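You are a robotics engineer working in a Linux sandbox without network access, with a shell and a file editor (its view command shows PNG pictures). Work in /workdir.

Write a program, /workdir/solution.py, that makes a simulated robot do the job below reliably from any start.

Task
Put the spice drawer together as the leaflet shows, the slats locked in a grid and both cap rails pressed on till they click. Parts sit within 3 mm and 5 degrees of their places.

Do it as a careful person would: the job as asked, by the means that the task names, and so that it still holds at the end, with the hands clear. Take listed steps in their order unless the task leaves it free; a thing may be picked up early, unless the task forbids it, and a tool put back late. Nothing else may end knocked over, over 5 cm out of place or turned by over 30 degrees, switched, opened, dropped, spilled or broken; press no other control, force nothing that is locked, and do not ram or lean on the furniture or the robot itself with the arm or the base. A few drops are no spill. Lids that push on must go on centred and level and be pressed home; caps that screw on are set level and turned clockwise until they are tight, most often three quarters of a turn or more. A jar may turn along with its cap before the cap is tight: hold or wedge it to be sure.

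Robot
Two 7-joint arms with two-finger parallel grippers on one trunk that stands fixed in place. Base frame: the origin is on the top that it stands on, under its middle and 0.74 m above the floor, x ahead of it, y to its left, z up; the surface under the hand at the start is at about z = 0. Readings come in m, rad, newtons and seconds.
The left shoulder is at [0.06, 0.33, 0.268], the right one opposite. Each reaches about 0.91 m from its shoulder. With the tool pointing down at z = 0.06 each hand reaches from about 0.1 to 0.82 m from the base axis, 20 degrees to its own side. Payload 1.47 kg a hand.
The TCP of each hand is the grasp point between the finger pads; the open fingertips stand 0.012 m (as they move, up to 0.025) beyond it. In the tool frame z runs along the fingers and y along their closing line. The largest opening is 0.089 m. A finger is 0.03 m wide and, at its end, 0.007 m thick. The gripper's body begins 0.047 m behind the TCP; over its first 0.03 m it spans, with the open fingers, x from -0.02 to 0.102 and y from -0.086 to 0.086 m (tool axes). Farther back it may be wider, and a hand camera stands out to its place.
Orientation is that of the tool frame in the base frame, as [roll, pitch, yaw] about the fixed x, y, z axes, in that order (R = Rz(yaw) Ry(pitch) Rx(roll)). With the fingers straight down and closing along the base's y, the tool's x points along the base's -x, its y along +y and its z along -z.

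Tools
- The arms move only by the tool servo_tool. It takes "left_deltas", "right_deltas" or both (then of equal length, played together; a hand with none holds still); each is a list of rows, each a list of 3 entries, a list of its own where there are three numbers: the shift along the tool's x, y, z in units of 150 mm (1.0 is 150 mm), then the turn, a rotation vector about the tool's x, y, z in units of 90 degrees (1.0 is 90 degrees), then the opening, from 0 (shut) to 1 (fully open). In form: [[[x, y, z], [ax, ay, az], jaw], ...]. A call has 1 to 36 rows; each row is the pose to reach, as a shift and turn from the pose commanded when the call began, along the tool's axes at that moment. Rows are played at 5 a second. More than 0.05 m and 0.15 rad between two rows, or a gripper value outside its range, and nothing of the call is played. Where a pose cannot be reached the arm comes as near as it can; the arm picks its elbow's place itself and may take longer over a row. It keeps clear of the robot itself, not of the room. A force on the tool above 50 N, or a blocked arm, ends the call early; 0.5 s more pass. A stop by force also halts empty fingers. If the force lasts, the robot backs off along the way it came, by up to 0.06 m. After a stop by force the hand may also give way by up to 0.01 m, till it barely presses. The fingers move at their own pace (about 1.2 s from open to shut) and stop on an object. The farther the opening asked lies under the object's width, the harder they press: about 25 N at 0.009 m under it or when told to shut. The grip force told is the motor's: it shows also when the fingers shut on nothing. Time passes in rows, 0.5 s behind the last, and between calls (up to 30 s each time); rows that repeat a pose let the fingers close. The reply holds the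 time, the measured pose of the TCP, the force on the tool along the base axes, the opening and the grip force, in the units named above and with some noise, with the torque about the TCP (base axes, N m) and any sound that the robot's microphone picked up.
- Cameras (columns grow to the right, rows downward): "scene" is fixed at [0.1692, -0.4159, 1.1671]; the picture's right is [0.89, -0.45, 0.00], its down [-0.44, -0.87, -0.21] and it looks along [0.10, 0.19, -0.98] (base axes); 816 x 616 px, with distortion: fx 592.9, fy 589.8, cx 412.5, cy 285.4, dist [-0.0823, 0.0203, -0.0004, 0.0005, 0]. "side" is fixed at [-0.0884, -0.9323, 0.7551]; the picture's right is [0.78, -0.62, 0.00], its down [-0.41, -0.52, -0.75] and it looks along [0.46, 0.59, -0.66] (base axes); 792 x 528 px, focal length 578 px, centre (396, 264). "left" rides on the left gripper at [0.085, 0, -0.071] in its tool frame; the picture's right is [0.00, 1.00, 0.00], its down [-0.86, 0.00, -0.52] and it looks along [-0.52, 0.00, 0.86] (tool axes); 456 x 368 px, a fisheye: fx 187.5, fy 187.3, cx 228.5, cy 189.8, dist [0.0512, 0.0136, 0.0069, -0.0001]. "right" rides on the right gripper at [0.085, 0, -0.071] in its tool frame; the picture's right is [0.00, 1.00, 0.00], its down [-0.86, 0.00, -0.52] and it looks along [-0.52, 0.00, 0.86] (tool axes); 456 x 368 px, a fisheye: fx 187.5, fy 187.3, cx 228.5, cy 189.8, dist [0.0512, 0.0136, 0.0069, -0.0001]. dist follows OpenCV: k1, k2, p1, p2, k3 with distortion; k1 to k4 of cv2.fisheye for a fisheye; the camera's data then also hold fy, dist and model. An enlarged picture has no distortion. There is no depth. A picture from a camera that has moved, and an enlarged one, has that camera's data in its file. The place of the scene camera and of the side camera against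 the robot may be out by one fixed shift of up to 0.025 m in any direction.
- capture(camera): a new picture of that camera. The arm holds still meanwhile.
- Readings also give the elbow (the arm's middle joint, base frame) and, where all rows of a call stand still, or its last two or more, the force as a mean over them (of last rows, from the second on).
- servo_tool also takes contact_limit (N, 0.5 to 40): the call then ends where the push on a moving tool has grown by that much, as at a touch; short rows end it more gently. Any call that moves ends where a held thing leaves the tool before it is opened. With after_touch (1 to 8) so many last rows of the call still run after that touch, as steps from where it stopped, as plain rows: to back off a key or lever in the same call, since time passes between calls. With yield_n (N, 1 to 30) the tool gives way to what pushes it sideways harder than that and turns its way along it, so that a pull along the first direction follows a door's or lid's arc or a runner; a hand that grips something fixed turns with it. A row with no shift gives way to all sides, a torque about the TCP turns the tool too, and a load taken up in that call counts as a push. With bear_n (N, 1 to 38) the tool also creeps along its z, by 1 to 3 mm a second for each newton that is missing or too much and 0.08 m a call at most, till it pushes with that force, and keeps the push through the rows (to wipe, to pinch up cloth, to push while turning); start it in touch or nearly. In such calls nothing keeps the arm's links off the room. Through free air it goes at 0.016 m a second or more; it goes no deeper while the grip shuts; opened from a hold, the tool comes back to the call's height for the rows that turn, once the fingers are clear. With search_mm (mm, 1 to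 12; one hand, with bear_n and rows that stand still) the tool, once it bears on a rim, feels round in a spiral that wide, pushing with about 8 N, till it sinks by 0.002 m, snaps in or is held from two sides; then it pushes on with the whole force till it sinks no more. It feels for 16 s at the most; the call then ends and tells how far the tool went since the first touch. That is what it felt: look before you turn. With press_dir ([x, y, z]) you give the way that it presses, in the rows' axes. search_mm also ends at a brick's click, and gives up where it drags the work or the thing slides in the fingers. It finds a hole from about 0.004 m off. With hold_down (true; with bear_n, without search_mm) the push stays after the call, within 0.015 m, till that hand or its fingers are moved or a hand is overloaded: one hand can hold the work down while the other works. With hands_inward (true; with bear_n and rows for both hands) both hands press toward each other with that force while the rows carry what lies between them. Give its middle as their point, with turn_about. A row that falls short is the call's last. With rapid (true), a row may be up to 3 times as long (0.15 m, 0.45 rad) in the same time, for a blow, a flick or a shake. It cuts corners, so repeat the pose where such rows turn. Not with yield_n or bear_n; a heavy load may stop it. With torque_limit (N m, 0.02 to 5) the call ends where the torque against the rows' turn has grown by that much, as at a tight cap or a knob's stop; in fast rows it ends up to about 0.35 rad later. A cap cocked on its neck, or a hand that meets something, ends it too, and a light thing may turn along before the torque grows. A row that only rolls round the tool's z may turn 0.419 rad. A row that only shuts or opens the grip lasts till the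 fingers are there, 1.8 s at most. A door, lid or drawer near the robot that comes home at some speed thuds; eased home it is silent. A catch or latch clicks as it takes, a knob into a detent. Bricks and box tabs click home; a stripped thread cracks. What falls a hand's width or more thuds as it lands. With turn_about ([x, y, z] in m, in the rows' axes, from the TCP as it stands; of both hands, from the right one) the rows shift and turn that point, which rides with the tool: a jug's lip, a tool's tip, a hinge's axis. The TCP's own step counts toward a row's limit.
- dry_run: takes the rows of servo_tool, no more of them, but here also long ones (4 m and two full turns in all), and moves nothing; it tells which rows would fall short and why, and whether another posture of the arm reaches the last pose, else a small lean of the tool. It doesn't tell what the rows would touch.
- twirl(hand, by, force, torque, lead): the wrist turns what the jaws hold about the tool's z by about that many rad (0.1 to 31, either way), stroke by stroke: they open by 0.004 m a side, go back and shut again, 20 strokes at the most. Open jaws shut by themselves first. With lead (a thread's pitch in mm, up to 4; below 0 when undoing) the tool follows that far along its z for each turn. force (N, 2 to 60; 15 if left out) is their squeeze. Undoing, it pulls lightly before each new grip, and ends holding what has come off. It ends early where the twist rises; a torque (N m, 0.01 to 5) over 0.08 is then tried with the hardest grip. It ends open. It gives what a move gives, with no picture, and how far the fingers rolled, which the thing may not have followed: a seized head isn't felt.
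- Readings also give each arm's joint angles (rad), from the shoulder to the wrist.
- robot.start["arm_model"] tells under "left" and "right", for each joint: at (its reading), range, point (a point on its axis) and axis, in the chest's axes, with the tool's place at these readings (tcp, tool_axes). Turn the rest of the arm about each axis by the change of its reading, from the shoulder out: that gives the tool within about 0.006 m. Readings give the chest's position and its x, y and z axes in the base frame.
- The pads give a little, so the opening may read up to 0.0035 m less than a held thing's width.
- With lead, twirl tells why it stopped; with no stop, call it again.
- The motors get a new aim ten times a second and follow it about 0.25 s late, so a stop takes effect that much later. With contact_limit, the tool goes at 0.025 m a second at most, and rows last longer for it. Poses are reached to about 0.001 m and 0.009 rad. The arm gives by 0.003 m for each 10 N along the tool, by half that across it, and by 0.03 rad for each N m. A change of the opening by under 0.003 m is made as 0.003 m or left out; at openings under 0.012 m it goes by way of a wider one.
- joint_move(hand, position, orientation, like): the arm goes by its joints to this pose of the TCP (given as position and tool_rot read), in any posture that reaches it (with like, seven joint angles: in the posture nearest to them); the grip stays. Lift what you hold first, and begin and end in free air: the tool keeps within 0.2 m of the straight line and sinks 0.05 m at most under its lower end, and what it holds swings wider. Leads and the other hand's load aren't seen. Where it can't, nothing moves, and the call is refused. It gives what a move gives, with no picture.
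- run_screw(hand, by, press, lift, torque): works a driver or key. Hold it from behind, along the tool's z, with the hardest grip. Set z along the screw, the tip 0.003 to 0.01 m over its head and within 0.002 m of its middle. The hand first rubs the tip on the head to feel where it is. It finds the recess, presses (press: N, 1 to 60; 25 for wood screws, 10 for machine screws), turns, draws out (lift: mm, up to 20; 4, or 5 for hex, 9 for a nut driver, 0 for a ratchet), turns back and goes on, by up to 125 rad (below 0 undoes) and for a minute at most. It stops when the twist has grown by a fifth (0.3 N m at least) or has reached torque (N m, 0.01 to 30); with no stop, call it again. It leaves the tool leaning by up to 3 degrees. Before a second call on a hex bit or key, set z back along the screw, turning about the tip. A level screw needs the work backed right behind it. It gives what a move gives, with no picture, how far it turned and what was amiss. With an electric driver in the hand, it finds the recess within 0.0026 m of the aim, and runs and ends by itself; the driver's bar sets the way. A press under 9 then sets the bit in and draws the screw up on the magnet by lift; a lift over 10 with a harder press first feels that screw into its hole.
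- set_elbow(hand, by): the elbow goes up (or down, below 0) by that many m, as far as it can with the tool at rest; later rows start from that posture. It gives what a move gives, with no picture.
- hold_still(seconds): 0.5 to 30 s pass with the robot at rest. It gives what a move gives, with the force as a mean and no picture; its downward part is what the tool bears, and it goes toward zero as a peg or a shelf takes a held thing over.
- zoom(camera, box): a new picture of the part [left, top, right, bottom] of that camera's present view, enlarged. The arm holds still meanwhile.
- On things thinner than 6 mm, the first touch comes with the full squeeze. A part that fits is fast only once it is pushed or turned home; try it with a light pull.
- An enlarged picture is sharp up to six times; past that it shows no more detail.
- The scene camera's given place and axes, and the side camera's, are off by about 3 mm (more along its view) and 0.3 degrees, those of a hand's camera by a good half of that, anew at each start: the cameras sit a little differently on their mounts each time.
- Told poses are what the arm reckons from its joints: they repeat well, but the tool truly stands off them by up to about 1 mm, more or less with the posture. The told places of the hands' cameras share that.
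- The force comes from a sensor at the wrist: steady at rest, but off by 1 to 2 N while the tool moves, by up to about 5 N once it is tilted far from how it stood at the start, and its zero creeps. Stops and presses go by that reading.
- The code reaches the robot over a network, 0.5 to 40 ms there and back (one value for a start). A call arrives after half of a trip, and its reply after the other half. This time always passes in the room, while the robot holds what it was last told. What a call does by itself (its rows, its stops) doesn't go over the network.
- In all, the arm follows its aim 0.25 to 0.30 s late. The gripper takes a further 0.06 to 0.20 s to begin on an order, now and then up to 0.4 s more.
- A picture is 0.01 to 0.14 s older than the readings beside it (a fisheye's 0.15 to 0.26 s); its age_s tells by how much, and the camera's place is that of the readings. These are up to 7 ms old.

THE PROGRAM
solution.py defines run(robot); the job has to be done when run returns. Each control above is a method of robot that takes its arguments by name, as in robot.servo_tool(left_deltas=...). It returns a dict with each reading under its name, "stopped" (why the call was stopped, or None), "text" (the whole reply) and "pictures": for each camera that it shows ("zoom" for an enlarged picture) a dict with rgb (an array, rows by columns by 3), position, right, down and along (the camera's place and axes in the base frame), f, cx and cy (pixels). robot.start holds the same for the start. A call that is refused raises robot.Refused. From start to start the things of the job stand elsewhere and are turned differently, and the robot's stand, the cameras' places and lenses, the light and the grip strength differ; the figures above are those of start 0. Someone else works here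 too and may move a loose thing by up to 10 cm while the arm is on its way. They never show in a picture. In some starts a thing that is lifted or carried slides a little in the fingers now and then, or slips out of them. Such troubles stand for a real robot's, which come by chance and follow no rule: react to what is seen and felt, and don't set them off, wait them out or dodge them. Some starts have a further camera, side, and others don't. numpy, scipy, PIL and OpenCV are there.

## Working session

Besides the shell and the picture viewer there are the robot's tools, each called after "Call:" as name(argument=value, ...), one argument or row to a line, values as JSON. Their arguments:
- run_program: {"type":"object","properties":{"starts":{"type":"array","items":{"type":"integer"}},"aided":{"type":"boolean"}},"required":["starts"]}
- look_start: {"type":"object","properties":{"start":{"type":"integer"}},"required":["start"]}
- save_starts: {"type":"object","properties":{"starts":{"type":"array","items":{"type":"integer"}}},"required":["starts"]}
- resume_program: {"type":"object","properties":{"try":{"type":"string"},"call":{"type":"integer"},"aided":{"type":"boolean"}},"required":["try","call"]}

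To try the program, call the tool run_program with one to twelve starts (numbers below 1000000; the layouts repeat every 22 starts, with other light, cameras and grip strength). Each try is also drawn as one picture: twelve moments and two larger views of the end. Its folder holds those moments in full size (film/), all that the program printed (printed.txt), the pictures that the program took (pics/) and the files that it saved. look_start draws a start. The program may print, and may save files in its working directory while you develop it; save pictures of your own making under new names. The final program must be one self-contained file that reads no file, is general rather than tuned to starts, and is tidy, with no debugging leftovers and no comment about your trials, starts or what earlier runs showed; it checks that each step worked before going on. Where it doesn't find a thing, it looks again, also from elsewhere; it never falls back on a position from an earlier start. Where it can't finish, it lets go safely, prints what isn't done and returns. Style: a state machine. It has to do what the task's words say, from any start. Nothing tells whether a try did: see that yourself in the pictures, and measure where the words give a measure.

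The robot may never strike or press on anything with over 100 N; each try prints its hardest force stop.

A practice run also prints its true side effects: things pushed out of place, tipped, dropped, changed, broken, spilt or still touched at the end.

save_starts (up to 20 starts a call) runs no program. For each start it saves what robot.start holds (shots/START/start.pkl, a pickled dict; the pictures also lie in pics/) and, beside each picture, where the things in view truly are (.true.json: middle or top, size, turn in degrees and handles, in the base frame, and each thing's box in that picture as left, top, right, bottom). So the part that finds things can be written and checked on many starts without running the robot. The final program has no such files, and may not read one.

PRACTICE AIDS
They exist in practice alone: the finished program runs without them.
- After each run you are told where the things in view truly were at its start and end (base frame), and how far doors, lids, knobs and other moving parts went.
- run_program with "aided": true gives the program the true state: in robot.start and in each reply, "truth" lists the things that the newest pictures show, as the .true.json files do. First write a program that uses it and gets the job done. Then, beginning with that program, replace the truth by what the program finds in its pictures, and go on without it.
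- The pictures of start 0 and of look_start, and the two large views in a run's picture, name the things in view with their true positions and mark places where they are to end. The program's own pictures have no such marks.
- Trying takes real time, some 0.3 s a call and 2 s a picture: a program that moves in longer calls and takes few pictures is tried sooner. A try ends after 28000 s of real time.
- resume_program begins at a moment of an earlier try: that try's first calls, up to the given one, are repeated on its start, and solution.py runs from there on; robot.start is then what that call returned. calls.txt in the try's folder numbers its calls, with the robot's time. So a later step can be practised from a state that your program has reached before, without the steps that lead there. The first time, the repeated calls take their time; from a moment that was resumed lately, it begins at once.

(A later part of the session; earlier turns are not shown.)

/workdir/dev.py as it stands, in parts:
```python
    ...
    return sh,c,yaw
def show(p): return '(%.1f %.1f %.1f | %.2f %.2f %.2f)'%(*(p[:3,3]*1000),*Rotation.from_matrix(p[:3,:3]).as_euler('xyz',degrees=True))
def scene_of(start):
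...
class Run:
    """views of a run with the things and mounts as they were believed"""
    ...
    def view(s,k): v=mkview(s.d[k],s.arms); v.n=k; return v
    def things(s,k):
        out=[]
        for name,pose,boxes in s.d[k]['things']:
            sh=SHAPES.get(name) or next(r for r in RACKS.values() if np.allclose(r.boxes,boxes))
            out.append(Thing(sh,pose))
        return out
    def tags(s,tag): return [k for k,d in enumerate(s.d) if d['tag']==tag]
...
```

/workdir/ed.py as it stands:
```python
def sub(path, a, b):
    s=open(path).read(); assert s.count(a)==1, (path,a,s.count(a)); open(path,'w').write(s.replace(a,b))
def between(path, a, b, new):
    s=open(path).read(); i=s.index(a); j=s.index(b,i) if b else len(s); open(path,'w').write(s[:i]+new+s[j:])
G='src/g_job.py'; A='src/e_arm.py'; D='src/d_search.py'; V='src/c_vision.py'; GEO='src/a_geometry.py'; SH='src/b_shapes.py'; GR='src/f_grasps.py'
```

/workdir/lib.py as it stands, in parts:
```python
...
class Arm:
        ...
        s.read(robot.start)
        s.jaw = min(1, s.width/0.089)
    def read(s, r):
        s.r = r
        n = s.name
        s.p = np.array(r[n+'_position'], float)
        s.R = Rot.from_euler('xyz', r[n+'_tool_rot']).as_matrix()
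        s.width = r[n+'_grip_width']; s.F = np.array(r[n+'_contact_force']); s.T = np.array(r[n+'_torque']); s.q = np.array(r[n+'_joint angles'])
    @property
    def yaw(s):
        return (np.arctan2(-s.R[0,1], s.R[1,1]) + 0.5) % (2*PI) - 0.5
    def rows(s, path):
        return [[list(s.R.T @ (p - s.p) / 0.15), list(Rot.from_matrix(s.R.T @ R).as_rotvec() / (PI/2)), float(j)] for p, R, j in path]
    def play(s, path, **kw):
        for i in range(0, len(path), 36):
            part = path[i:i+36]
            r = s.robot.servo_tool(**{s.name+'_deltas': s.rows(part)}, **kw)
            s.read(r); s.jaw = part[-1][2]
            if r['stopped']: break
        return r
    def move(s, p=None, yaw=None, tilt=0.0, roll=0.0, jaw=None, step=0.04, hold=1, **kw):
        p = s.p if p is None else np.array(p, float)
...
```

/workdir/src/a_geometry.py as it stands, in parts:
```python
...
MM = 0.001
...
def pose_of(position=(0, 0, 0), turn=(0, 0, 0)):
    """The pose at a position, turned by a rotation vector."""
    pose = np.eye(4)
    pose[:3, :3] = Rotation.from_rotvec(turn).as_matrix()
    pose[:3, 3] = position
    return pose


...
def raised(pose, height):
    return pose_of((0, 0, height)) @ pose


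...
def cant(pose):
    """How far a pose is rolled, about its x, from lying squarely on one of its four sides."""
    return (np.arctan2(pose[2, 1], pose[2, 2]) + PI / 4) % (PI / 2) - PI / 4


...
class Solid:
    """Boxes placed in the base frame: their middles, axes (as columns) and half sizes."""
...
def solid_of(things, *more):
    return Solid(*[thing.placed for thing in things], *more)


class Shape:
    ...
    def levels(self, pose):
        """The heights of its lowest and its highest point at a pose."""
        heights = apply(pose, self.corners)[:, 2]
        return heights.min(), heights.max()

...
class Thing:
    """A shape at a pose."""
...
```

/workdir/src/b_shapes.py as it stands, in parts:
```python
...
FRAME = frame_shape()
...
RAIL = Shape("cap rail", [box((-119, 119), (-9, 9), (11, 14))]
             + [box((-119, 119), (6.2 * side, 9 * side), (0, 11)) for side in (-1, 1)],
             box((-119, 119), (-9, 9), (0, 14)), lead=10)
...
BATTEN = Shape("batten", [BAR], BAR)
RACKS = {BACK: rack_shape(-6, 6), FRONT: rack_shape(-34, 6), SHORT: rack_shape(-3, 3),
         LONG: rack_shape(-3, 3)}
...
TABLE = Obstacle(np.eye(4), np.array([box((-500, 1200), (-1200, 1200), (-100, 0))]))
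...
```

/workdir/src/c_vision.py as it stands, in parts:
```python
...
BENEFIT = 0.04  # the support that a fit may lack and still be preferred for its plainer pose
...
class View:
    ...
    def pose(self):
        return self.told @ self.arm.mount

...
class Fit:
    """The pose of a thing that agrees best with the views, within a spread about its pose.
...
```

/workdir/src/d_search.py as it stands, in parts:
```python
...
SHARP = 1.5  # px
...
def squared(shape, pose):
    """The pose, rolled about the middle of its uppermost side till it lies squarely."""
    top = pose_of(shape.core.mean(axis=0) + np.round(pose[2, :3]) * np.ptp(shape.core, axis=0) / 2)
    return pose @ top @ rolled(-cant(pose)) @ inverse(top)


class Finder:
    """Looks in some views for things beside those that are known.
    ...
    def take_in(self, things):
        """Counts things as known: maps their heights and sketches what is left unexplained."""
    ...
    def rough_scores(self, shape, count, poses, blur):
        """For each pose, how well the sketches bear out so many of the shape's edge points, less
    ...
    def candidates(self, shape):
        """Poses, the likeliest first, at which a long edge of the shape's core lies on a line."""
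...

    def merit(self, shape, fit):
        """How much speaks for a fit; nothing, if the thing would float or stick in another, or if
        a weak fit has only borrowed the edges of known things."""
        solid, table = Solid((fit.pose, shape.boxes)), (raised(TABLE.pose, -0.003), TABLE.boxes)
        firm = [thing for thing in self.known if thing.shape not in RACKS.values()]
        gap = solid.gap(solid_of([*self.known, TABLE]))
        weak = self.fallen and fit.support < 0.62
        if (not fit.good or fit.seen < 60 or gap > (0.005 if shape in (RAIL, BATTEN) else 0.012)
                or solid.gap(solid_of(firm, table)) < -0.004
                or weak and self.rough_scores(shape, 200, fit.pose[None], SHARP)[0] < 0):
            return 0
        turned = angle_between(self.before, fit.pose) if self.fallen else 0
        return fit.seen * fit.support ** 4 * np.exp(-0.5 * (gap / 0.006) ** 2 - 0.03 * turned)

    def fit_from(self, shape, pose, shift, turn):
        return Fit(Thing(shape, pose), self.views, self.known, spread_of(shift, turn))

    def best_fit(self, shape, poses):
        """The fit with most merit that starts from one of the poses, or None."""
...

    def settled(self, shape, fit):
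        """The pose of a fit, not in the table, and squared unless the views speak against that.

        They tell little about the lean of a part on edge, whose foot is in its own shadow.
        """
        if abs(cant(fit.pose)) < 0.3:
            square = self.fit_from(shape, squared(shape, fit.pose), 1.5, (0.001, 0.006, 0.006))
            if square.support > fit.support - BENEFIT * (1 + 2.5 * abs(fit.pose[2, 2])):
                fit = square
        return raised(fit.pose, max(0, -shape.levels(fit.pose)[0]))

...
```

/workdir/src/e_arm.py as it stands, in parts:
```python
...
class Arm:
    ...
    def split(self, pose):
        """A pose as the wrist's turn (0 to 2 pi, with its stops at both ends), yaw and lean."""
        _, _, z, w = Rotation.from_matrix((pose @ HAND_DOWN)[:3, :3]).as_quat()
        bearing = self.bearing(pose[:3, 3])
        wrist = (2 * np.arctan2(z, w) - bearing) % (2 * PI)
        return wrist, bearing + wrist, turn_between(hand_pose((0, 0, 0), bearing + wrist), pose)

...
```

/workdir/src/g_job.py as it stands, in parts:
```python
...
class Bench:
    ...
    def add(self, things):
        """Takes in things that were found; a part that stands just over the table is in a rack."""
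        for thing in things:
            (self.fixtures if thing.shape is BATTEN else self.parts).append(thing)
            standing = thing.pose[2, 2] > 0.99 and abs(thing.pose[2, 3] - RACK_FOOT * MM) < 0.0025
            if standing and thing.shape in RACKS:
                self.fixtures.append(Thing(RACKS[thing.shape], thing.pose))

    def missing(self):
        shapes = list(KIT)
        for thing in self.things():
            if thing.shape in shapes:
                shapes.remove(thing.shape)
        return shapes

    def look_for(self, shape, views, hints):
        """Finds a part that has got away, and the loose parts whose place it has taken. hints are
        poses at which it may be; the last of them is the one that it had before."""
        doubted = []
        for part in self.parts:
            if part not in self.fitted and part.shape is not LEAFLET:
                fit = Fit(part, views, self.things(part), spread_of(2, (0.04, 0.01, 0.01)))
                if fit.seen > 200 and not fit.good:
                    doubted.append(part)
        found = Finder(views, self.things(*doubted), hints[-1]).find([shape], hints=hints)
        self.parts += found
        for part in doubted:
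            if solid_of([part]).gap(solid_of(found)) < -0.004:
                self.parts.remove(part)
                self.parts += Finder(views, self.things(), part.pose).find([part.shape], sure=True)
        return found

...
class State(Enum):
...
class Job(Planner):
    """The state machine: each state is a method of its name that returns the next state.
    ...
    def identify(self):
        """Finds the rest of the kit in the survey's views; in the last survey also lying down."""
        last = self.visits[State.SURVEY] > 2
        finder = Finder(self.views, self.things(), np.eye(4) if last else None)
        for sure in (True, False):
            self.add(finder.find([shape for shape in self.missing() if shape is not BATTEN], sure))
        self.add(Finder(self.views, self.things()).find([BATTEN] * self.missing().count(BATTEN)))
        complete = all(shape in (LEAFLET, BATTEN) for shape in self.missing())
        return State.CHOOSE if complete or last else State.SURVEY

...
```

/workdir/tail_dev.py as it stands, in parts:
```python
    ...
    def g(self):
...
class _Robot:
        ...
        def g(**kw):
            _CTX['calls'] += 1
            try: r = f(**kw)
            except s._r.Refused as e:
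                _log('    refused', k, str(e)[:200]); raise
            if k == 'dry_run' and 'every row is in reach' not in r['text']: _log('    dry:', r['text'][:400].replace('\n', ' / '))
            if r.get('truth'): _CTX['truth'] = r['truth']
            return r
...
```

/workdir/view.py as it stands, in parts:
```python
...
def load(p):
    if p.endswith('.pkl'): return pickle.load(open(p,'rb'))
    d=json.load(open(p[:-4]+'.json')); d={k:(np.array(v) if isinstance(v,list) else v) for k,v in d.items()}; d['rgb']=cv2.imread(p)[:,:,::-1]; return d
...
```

```bash
cd /workdir && python - <<'E'
import glob,pickle,re,numpy as np,collections
for run in ['041_start20','042_start38','047_start0','051_start19','052_start19','052_start21','054_start19']:
    try: S=pickle.load(open(f'runs/{run}/states.pkl','rb'))
    except Exception as e: print(run,e); continue
    prev=0
    print(run)
    for a,b in zip(S,S[1:]):
        if a['state']=='IDENTIFY':
            T=[(n,p) for n,p,_ in b['things'] if n!='rack']; old=[(n,tuple(p[:3,3].round(4))) for n,p,_ in a['things']]
            print('   ',[f"{n[:5]}({p[0,3]*1e3:.0f},{p[1,3]*1e3:.0f},{p[2,3]*1e3:.0f})" for n,p in T if (n,tuple(p[:3,3].round(4))) not in old])
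d=collections.defaultdict(list)
for run in sorted(glob.glob('runs/0[345][0-9]_*')):
    try: L=open(run+'/log.txt').read().splitlines()
    except: continue
    st=None; g={}
    for l in L:
        if re.match('[A-Z]',l): st=l.split()[0]
        m=re.match(r'    fit (leaflet|cap rail) v0-13 \((\S+) (\S+) (\S+) .*sup ([\d.]+) end ([\d.]+)',l)
        if m and st=='IDENTIFY':
            x,y,z,s,e=map(float,m.groups()[1:]); k=(m.group(1),m.group(1)!='leaflet' and y>0); g[k]=max(g.get(k,(0,0)),(s,e))
    for k,v in g.items(): d[k].append(v)
for k,v in d.items(): print(k,len(v),np.percentile(np.array(v),[0,5,25,50],axis=0).round(2).tolist())
E
```

```text
041_start20
    []
    ['long (524,188,3)']
042_start38
    ['batte(330,-591,0)', 'leafl(512,-96,4)', 'front(330,-476,5)', 'back (327,25,5)', 'long (330,-433,4)', 'cap r(333,250,0)', 'short(329,78,5)', 'long (330,-385,4)', 'short(329,174,5)', 'short(329,126,6)']
    ['batte(329,230,1)']
    ['cap r(310,-557,1)']
047_start0
    ['batte(331,230,1)', 'batte(330,-592,0)', 'leafl(495,-130,5)', 'front(331,-477,4)', 'back (331,25,5)', 'long (331,-386,4)', 'cap r(391,282,0)', 'short(331,174,4)', 'short(331,78,4)', 'short(331,126,5)', 'long (332,-434,4)']
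    ['cap r(361,-684,0)']
051_start19
    ['batte(330,229,1)', 'batte(330,-593,1)', 'leafl(502,-160,4)', 'front(330,-479,4)', 'back (331,24,5)', 'long (330,-388,3)', 'cap r(345,308,0)', 'cap r(414,-619,0)', 'short(331,76,3)', 'short(330,172,5)', 'short(330,125,6)']
    ['long (330,-436,3)']
052_start19
    ['batte(330,229,1)', 'batte(330,-593,0)', 'leafl(502,-159,4)', 'front(330,-479,4)', 'back (330,24,5)', 'long (330,-387,3)', 'cap r(345,308,1)', 'cap r(414,-619,0)', 'short(330,172,4)', 'long (296,77,3)', 'short(330,125,3)']
    []
    ['short(296,-436,58)']
052_start21
    ['batte(329,230,1)', 'batte(330,-589,0)', 'leafl(512,-190,4)', 'front(330,-475,4)', 'back (329,25,6)', 'long (329,-385,5)', 'long (330,-433,6)', 'cap r(361,260,0)', 'short(329,126,5)', 'short(329,78,5)', 'short(329,174,4)']
    ['cap r(415,-571,1)']
054_start19
    ['batte(330,229,2)', 'batte(330,-593,1)', 'leafl(502,-159,4)', 'front(330,-478,5)', 'back (331,24,5)', 'long (330,-387,3)', 'cap r(345,308,0)', 'cap r(415,-618,0)', 'long (366,173,5)', 'short(330,77,3)', 'short(330,125,6)']
    []
    ['short(364,-436,59)']
('leaflet', False) 52 [[0.62, 0.54], [0.68, 0.6], [0.72, 0.7], [0.79, 0.78]]
('cap rail', False) 52 [[0.42, 0.17], [0.58, 0.41], [0.65, 0.59], [0.7, 0.63]]
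('cap rail', True) 52 [[0.59, 0.6], [0.61, 0.62], [0.67, 0.66], [0.7, 0.72]]
```

```bash
cd /workdir && python - <<'E'
from ed import *
between(D,'    def settled(self, shape, fit):',None,'''    def accept(self, shape, fit):
        """The thing that a fit shows, not in the table, and squared unless the views speak against
        that. They tell little about the lean of a part on edge, whose foot is in its own shadow."""
        if abs(cant(fit.pose)) < 0.3:
            square = self.fit_from(shape, squared(shape, fit.pose), 1.5, (0.001, 0.006, 0.006))
            if square.support > fit.support - BENEFIT * (1 + 2.5 * abs(fit.pose[2, 2])):
                fit = square
        thing = Thing(shape, raised(fit.pose, max(0, -shape.levels(fit.pose)[0])))
        self.take_in([thing])
        return thing

    def find_plain(self, shapes):
        """Those of the shapes that the views show beyond doubt."""
        return [self.accept(shape, fit) for shape in shapes
                if (fit := self.best_fit(shape, self.candidates(shape)[:4])) and fit.sure]

    def find(self, shapes, hints=()):
        """Those of the shapes that the views show, the clearest first; hints are poses to try.

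        A shape may pass for a piece of a longer one, so the longer is tried in its place too.
        """
        fits, rest = {}, list(shapes)
        for shape in sorted(dict.fromkeys(shapes), key=lambda shape: shape.high[0]):
            poses = [*hints, *[fit.pose for fit in fits.values()], *self.candidates(shape)]
            if fit := self.best_fit(shape, poses):
                fits[shape] = fit
        if not fits:
            return []
        shape = rest.pop(rest.index(max(fits, key=lambda shape: fits[shape].clarity)))
        return [self.accept(shape, fits[shape])] + self.find(rest, hints)
''')
between(D,'    def merit(self, shape, fit):','        turned = angle_between','''    def merit(self, shape, fit):
        """How much speaks for a fit; nothing, if the thing would float or stick in another, or if
        the fit is weak and may have borrowed the edges of other things."""
        solid, table = Solid((fit.pose, shape.boxes)), (raised(TABLE.pose, -0.003), TABLE.boxes)
        firm = [thing for thing in self.known if thing.shape not in RACKS.values()]
        gap = solid.gap(solid_of([*self.known, TABLE]))
        if self.fallen:
            borrowed = fit.support < 0.62 and self.rough_scores(shape, 200, fit.pose[None], SHARP) < 0
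        else:
            borrowed = shape in RACKS and fit.clarity < 0.92
        if (not fit.good or fit.seen < 60 or gap > (0.005 if shape in (RAIL, BATTEN) else 0.012)
                or solid.gap(solid_of(firm, table)) < -0.004 or borrowed):
            return 0
''')
sub(D,'''            borrowed = fit.support < 0.62 and self.rough_scores(shape, 200, fit.pose[None], SHARP) < 0
''','''            novelty, = self.rough_scores(shape, 200, fit.pose[None], SHARP)
            borrowed = fit.support < 0.62 and novelty < 0
''')
sub(V,'''    @property
    def evidence(self):''','''    @property
    def clarity(self):
        return self.support + self.end_support

    @property
    def evidence(self):''')
sub(G,'''Finder(views, self.things(), part.pose).find([part.shape], sure=True)''','''Finder(views, self.things(), part.pose).find_plain([part.shape])''')
sub(G,'''.find([shape], hints=hints)''','''.find([shape], hints)''')
sub(G,'''        for sure in (True, False):
            self.add(finder.find([shape for shape in self.missing() if shape is not BATTEN], sure))
''','''        for find in (finder.find_plain, finder.find):
            self.add(find([shape for shape in self.missing() if shape is not BATTEN]))
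''')
E
awk 'length>100' src/*.py
cat > t47.py <<'E'
"""offline identification: t47.py NOISE RUN..."""
from dev import *
noise=float(sys.argv[1]); rng=np.random.default_rng(int(noise*100))
Y={'back panel':[25],'front':[-478],'short slat':[78,126,174],'long slat':[-385,-433]}
for run in sys.argv[2:]:
    R=Run('runs/'+run); ks=R.tags('survey'); S=pickle.load(open(f'runs/{run}/states.pkl','rb'))
    s=next(s for s in S if s['state']=='IDENTIFY')
    for name,a in zip(('left','right'),s['arms']): R.arms[name].mount=a['mount']@pose_of(noise*rng.normal(size=3)*0.6*MM,noise*rng.normal(size=3)*0.002)
    for n in range(len(ks)//14):
        j=Job.__new__(Job); j.frame,j.fixtures,j.parts,j.fitted=Thing(FRAME,s['things'][0][1]),[],[],{}
        j.visits=Counter({State.SURVEY:1}); j.views=[R.view(k) for k in ks[14*n:14*n+14]]
        t=time.process_time(); r=j.identify()
        wrong=[f"{p.shape.name}{show(p.pose)}" for p in j.parts if p.shape.name in Y and not(abs(p.pose[0,3]-0.33)<0.006 and min(abs(p.pose[1,3]*1e3-y) for y in Y[p.shape.name])<6)]
        print(run,n,r.name,'missing',[s.name for s in j.missing()],'WRONG' if wrong else '',wrong or '',['%.0f,%.0f'%tuple(p.pose[:2,3]*1e3) for p in j.parts if p.shape is RAIL],'%.0fs'%(time.process_time()-t),flush=True)
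E
export OMP_NUM_THREADS=1 OPENBLAS_NUM_THREADS=1
(python t47.py 0 047_start0 047_start1 047_start2 047_start4 047_start5 046_start49 > /tmp/o1.txt 2>&1 &) ; python t47.py 0 051_start19 051_start18 051_start20 051_start21 047_start10; sleep 15; cat /tmp/o1.txt
```

```text
051_start19 0 CHOOSE missing []   ['345,307', '415,-618'] 74s
051_start19 1 CHOOSE missing []   ['345,307', '415,-618'] 44s
051_start18 0 CHOOSE missing []   ['340,326', '335,-687'] 30s
051_start20 0 CHOOSE missing []   ['363,277', '274,-646'] 46s
051_start21 0 CHOOSE missing []   ['362,260', '415,-571'] 35s
047_start10 0 SURVEY missing ['cap rail']   ['379,283'] 36s
047_start0 0 CHOOSE missing []   ['391,282', '363,-684'] 38s
047_start0 1 CHOOSE missing []   ['390,282', '362,-684'] 42s
047_start1 0 CHOOSE missing []   ['319,262', '362,-668'] 28s
047_start2 0 CHOOSE missing []   ['262,300', '255,-631'] 56s
047_start4 0 CHOOSE missing []   ['290,315', '414,-619'] 33s
047_start5 0 CHOOSE missing []   ['329,276', '311,-654'] 30s
046_start49 0 CHOOSE missing []   ['329,278', '311,-653'] 29s
```

```bash
cd /workdir && export OMP_NUM_THREADS=1 OPENBLAS_NUM_THREADS=1; grep -n "fit cap rail v0-13" runs/047_start10/log.txt | cut -c1-160 | head -20; cat > t48.py <<'E'
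import dev
from dev import *
_f=Fit.__init__
def f2(self,thing,*a,**k):
    _f(self,thing,*a,**k)
    if thing.shape in (RAIL,BATTEN): print('   ',thing.shape.name,show(thing.pose),show(self.pose),'%.2f %.2f'%(self.support,self.end_support))
Fit.__init__=f2
exec(open('t47.py').read().replace('from dev import *',''))
E
python t48.py 0 047_start10
```

```text
16:    fit cap rail v0-13 (379.8 282.9 -2.5 | -0.97 0.06 -175.39) step [  0.3   1.1 -11.5 -16.9   1.    1.1] sup 0.70 end 0.74 n 1359 ev 481
17:    fit cap rail v0-13 (379.8 282.7 -2.6 | -0.01 0.08 -175.40) step [ 0.  -0.  -0.2 -0.1  0.3 -0.1] sup 0.70 end 0.74 n 1359 ev 474
18:    fit cap rail v0-13 (311.3 -689.4 -0.9 | 0.62 0.10 128.25) step [ 1.  -0.4  1.1 10.8  1.8 10.9] sup 0.60 end 0.15 n 1237 ev 308
19:    fit cap rail v0-13 (308.2 -685.6 -0.8 | 1.14 0.26 128.36) step [ 0.4 -0.   0.2  9.1  2.8  1.8] sup 0.61 end 0.15 n 1226 ev 318
20:    fit cap rail v0-13 (309.3 -686.9 -0.9 | 0.63 0.09 128.25) step [ 0.3 -0.4  1.1 11.   1.7 10.8] sup 0.61 end 0.15 n 1229 ev 316
21:    fit cap rail v0-13 (307.9 -685.2 -0.8 | 1.15 0.25 128.35) step [ 0.7 -0.   0.1  9.1  2.8  1.8] sup 0.61 end 0.14 n 1223 ev 321
22:    fit cap rail v0-13 (305.2 -681.8 -1.0 | 0.65 0.14 128.26) step [ 2.9 -0.3  1.  11.3  2.6 11. ] sup 0.63 end 0.24 n 1213 ev 335
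23:    fit cap rail v0-13 (307.5 -684.7 -0.8 | 1.17 0.26 128.35) step [ 0.8 -0.   0.1  9.1  2.1  1.6] sup 0.62 end 0.15 n 1218 ev 326
24:    fit cap rail v0-13 (307.9 -685.1 -1.0 | -0.64 -0.12 -51.75) step [ -0.7   2.3   1.  -11.2  -2.2  11.9] sup 0.61 end 0.15 n 1223 ev 319
25:    fit cap rail v0-13 (311.9 -690.2 -0.8 | -1.15 -0.23 -51.64) step [-0.9  0.1  0.2 -8.8 -2.   1.9] sup 0.60 end 0.16 n 1238 ev 307
32:    fit cap rail v0-13 (311.3 -689.4 -0.9 | 0.62 0.10 128.25) step [ 1.  -0.4  1.1 10.8  1.8 10.9] sup 0.60 end 0.15 n 1237 ev 308
33:    fit cap rail v0-13 (308.2 -685.6 -0.8 | 1.14 0.26 128.36) step [ 0.4 -0.   0.2  9.1  2.8  1.8] sup 0.61 end 0.15 n 1226 ev 318
34:    fit cap rail v0-13 (309.3 -686.9 -0.9 | 0.63 0.09 128.25) step [ 0.3 -0.4  1.1 11.   1.7 10.8] sup 0.61 end 0.15 n 1229 ev 316
35:    fit cap rail v0-13 (307.9 -685.2 -0.8 | 1.15 0.25 128.35) step [ 0.7 -0.   0.1  9.1  2.8  1.8] sup 0.61 end 0.14 n 1223 ev 321
36:    fit cap rail v0-13 (305.2 -681.8 -1.0 | 0.65 0.14 128.26) step [ 2.9 -0.3  1.  11.3  2.6 11. ] sup 0.63 end 0.24 n 1213 ev 335
37:    fit cap rail v0-13 (307.5 -684.7 -0.8 | 1.17 0.26 128.35) step [ 0.8 -0.   0.1  9.1  2.1  1.6] sup 0.62 end 0.15 n 1218 ev 326
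38:    fit cap rail v0-13 (307.9 -685.1 -1.0 | -0.64 -0.12 -51.75) step [ -0.7   2.3   1.  -11.2  -2.2  11.9] sup 0.61 end 0.15 n 1223 ev 319
39:    fit cap rail v0-13 (311.9 -690.2 -0.8 | -1.15 -0.23 -51.64) step [-0.9  0.1  0.2 -8.8 -2.   1.9] sup 0.60 end 0.16 n 1238 ev 307
40:    fit cap rail v0-13 (310.1 -688.0 -1.0 | -0.62 -0.08 -51.76) step [ -1.    2.3   1.  -10.8  -1.4  11.8] sup 0.60 end 0.15 n 1232 ev 312
41:    fit cap rail v0-13 (303.5 -679.6 -0.8 | -1.15 -0.27 -51.64) step [-3.3  0.   0.2 -9.3 -3.4  1.9] sup 0.64 end 0.34 n 1203 ev 350
    cap rail (378.5 283.7 9.0 | 0.00 0.00 -175.46) (379.0 282.8 -2.4 | -0.98 0.07 -175.39) 0.69 0.62
    cap rail (379.0 282.6 -2.4 | 0.00 0.07 -175.39) (379.0 282.6 -2.6 | -0.01 0.08 -175.40) 0.69 0.62
    cap rail (309.5 -687.6 -2.0 | 0.00 0.00 127.63) (309.6 -687.3 -0.9 | 0.63 0.10 128.25) 0.61 0.17
    cap rail (305.9 -682.6 -0.9 | 0.63 0.10 128.25) (304.5 -680.9 -0.8 | 1.17 0.29 128.37) 0.63 0.26
    cap rail (311.9 -690.7 -2.0 | 0.00 0.00 127.63) (311.3 -689.5 -0.9 | 0.62 0.10 128.25) 0.60 0.17
    cap rail (311.3 -689.5 -0.9 | 0.62 0.10 128.25) (311.0 -689.1 -0.8 | 1.13 0.24 128.36) 0.60 0.17
    cap rail (309.8 -691.3 -2.0 | 0.00 0.00 -52.44) (311.1 -689.3 -1.0 | -0.63 -0.08 -51.76) 0.60 0.17
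    cap rail (313.0 -691.6 -1.0 | -0.63 -0.08 -51.76) (311.6 -689.9 -0.8 | -1.13 -0.21 -51.65) 0.60 0.17
    cap rail (307.2 -684.6 -2.0 | 0.00 0.00 127.63) (306.3 -683.2 -0.9 | 0.66 0.11 128.25) 0.62 0.19
    cap rail (308.2 -685.5 -0.9 | 0.66 0.11 128.25) (307.5 -684.7 -0.8 | 1.18 0.26 128.35) 0.61 0.15
    cap rail (309.5 -687.6 -2.0 | 0.00 0.00 127.63) (309.6 -687.3 -0.9 | 0.63 0.10 128.25) 0.61 0.17
    cap rail (305.9 -682.6 -0.9 | 0.63 0.10 128.25) (304.5 -680.9 -0.8 | 1.17 0.29 128.37) 0.63 0.26
    cap rail (311.9 -690.7 -2.0 | 0.00 0.00 127.63) (311.3 -689.5 -0.9 | 0.62 0.10 128.25) 0.60 0.17
    cap rail (311.3 -689.5 -0.9 | 0.62 0.10 128.25) (311.0 -689.1 -0.8 | 1.13 0.24 128.36) 0.60 0.17
    cap rail (309.8 -691.3 -2.0 | 0.00 0.00 -52.44) (311.1 -689.3 -1.0 | -0.63 -0.08 -51.76) 0.60 0.17
    cap rail (313.0 -691.6 -1.0 | -0.63 -0.08 -51.76) (311.6 -689.9 -0.8 | -1.13 -0.21 -51.65) 0.60 0.17
    cap rail (307.2 -684.6 -2.0 | 0.00 0.00 127.63) (306.3 -683.2 -0.9 | 0.66 0.11 128.25) 0.62 0.19
    cap rail (308.2 -685.5 -0.9 | 0.66 0.11 128.25) (307.5 -684.7 -0.8 | 1.18 0.26 128.35) 0.61 0.15
    cap rail (312.3 -694.5 -2.0 | 0.00 0.00 -52.44) (312.1 -690.4 -1.0 | -0.61 -0.06 -51.77) 0.60 0.14
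    cap rail (310.2 -688.1 -1.0 | -0.61 -0.06 -51.77) (309.9 -687.7 -0.8 | -1.11 -0.21 -51.66) 0.61 0.16
    cap rail (307.4 -688.1 -2.0 | 0.00 0.00 -52.44) (309.3 -686.9 -0.9 | -0.64 -0.09 -51.76) 0.61 0.17
    cap rail (313.0 -691.6 -0.9 | -0.64 -0.09 -51.76) (311.6 -689.9 -0.8 | -1.14 -0.22 -51.65) 0.60 0.17
    cap rail (344.8 -733.4 -2.0 | 0.00 0.00 127.63) (344.2 -731.3 -0.9 | 0.54 -0.01 128.03) 0.46 0.13
    cap rail (311.2 -689.2 -0.9 | 0.54 -0.01 128.03) (310.8 -688.9 -0.8 | 1.06 0.16 128.31) 0.60 0.17
    cap rail (346.3 -738.8 -2.0 | 0.00 0.00 -52.44) (347.8 -736.2 -0.9 | -0.55 0.02 -52.04) 0.45 0.14
    cap rail (313.1 -691.6 -0.9 | -0.55 0.02 -52.04) (311.6 -689.9 -0.8 | -1.06 -0.13 -51.71) 0.60 0.16
    cap rail (348.8 -741.9 -2.0 | 0.00 0.00 -52.44) (350.3 -739.4 -1.1 | -0.53 0.19 -52.13) 0.44 0.14
    cap rail (313.8 -692.5 -0.9 | -0.53 0.19 -52.13) (311.9 -690.3 -0.8 | -1.03 -0.03 -51.75) 0.60 0.16
    cap rail (347.2 -736.5 -2.0 | 0.00 0.00 127.63) (347.6 -735.8 -0.9 | 0.53 0.02 128.00) 0.45 0.14
    cap rail (309.1 -686.5 -0.9 | 0.53 0.02 128.00) (309.3 -686.9 -0.8 | 1.07 0.18 128.31) 0.61 0.16
    cap rail (351.2 -745.1 -2.0 | 0.00 0.00 -52.44) (353.6 -743.6 -1.1 | -0.50 0.11 -52.13) 0.43 0.15
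    cap rail (313.4 -692.0 -0.9 | -0.50 0.11 -52.13) (311.7 -690.0 -0.8 | -1.01 -0.08 -51.73) 0.60 0.16
    cap rail (349.5 -739.6 -2.0 | 0.00 0.00 127.63) (348.7 -737.1 -0.9 | 0.53 -0.04 128.00) 0.45 0.14
    cap rail (308.4 -685.5 -0.8 | 0.53 -0.04 128.00) (308.8 -686.3 -0.8 | 1.08 0.16 128.30) 0.61 0.16
    batten (327.3 -711.8 0.0 | 0.00 0.00 127.63) (329.7 -709.6 7.2 | -0.33 -0.10 127.73) 0.39 0.14
    batten (318.8 -695.5 7.2 | -0.33 -0.10 127.73) (322.1 -693.8 12.2 | 0.52 0.02 128.22) 0.48 0.30
    batten (323.9 -704.9 -0.0 | 0.00 0.00 128.86) (327.1 -700.9 11.3 | 0.84 0.28 128.44) 0.46 0.19
    batten (323.4 -696.2 11.3 | 0.84 0.28 128.44) (322.4 -694.2 12.5 | 1.48 0.40 128.47) 0.49 0.28
    batten (321.5 -701.9 -0.0 | 0.00 0.00 128.86) (324.3 -697.2 11.3 | 0.87 0.24 128.49) 0.47 0.26
    batten (320.6 -692.6 11.3 | 0.87 0.24 128.49) (321.7 -693.2 12.6 | 1.50 0.39 128.49) 0.49 0.31
    batten (325.9 -697.9 9.0 | 0.00 0.00 -55.56) (324.7 -699.1 10.9 | -0.12 0.74 -53.71) 0.43 0.27
    batten (319.5 -691.9 11.0 | -0.12 0.74 -53.71) (321.7 -693.1 12.6 | -0.84 0.63 -52.30) 0.48 0.29
    batten (328.1 -701.2 9.0 | 0.00 0.00 -55.56) (325.8 -700.9 10.5 | -0.11 0.76 -53.83) 0.42 0.25
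    batten (324.0 -698.5 10.6 | -0.11 0.76 -53.83) (324.6 -697.0 12.4 | -0.76 0.76 -52.51) 0.47 0.26
    batten (323.7 -694.7 9.0 | 0.00 0.00 -55.56) (323.6 -697.2 11.3 | -0.16 0.75 -53.60) 0.43 0.27
    batten (320.1 -692.5 11.3 | -0.16 0.75 -53.60) (321.9 -693.3 12.6 | -0.87 0.62 -52.27) 0.48 0.29
    batten (330.9 229.2 9.0 | 0.00 0.00 179.86) (329.9 228.7 0.5 | 0.03 -0.08 179.81) 0.70 0.62
    batten (329.9 228.7 0.5 | 0.00 -0.08 179.81) (329.9 228.7 0.3 | 0.00 -0.11 179.80) 0.71 0.62
    batten (327.3 -711.8 0.0 | 0.00 0.00 127.63) (329.7 -709.6 7.2 | -0.33 -0.10 127.73) 0.39 0.14
    batten (318.8 -695.5 7.2 | -0.33 -0.10 127.73) (322.1 -693.8 12.2 | 0.52 0.02 128.22) 0.48 0.30
    batten (323.9 -704.9 -0.0 | 0.00 0.00 128.86) (327.1 -700.9 11.3 | 0.84 0.28 128.44) 0.46 0.19
    batten (323.4 -696.2 11.3 | 0.84 0.28 128.44) (322.4 -694.2 12.5 | 1.48 0.40 128.47) 0.49 0.28
    batten (321.5 -701.9 -0.0 | 0.00 0.00 128.86) (324.3 -697.2 11.3 | 0.87 0.24 128.49) 0.47 0.26
    batten (320.6 -692.6 11.3 | 0.87 0.24 128.49) (321.7 -693.2 12.6 | 1.50 0.39 128.49) 0.49 0.31
    batten (325.9 -697.9 9.0 | 0.00 0.00 -55.56) (324.7 -699.1 10.9 | -0.12 0.74 -53.71) 0.43 0.27
    batten (319.5 -691.9 11.0 | -0.12 0.74 -53.71) (321.7 -693.1 12.6 | -0.84 0.63 -52.30) 0.48 0.29
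    batten (328.1 -701.2 9.0 | 0.00 0.00 -55.56) (325.8 -700.9 10.5 | -0.11 0.76 -53.83) 0.42 0.25
    batten (324.0 -698.5 10.6 | -0.11 0.76 -53.83) (324.6 -697.0 12.4 | -0.76 0.76 -52.51) 0.47 0.26
    batten (323.7 -694.7 9.0 | 0.00 0.00 -55.56) (323.6 -697.2 11.3 | -0.16 0.75 -53.60) 0.43 0.27
    batten (320.1 -692.5 11.3 | -0.16 0.75 -53.60) (321.9 -693.3 12.6 | -0.87 0.62 -52.27) 0.48 0.29
    batten (284.7 -658.9 -3.0 | 0.00 0.00 -51.72) (281.5 -659.0 -6.2 | 0.09 0.03 -51.88) 0.38 0.16
    batten (319.9 -708.0 -6.2 | 0.09 0.03 -51.88) (319.8 -709.0 -7.3 | 0.12 0.07 -52.14) 0.39 0.30
    batten (282.2 -655.8 -3.0 | 0.00 0.00 -51.72) (280.1 -657.3 -6.2 | 0.09 0.01 -51.87) 0.38 0.16
    batten (320.3 -708.5 -6.2 | 0.09 0.01 -51.87) (320.0 -709.2 -7.4 | 0.11 0.06 -52.14) 0.39 0.30
    batten (279.7 -652.7 -3.0 | 0.00 0.00 -51.72) (276.4 -652.6 -6.2 | 0.07 0.01 -51.82) 0.38 0.18
    batten (320.4 -708.5 -6.3 | 0.07 0.01 -51.82) (319.9 -709.2 -7.4 | 0.10 0.05 -52.11) 0.39 0.31
    batten (332.6 -591.5 -3.0 | 0.00 0.00 -0.14) (331.7 -591.8 0.8 | -0.52 -0.17 -0.07) 0.80 0.48
    batten (331.7 -591.8 0.8 | -0.52 -0.17 -0.07) (331.4 -591.8 1.0 | -0.85 -0.31 -0.04) 0.80 0.48
    batten (331.4 -591.5 1.0 | -0.00 -0.31 -0.04) (331.3 -591.6 0.9 | -0.00 -0.34 -0.03) 0.80 0.49
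047_start10 0 SURVEY missing ['cap rail']   ['379,283'] 34s
```

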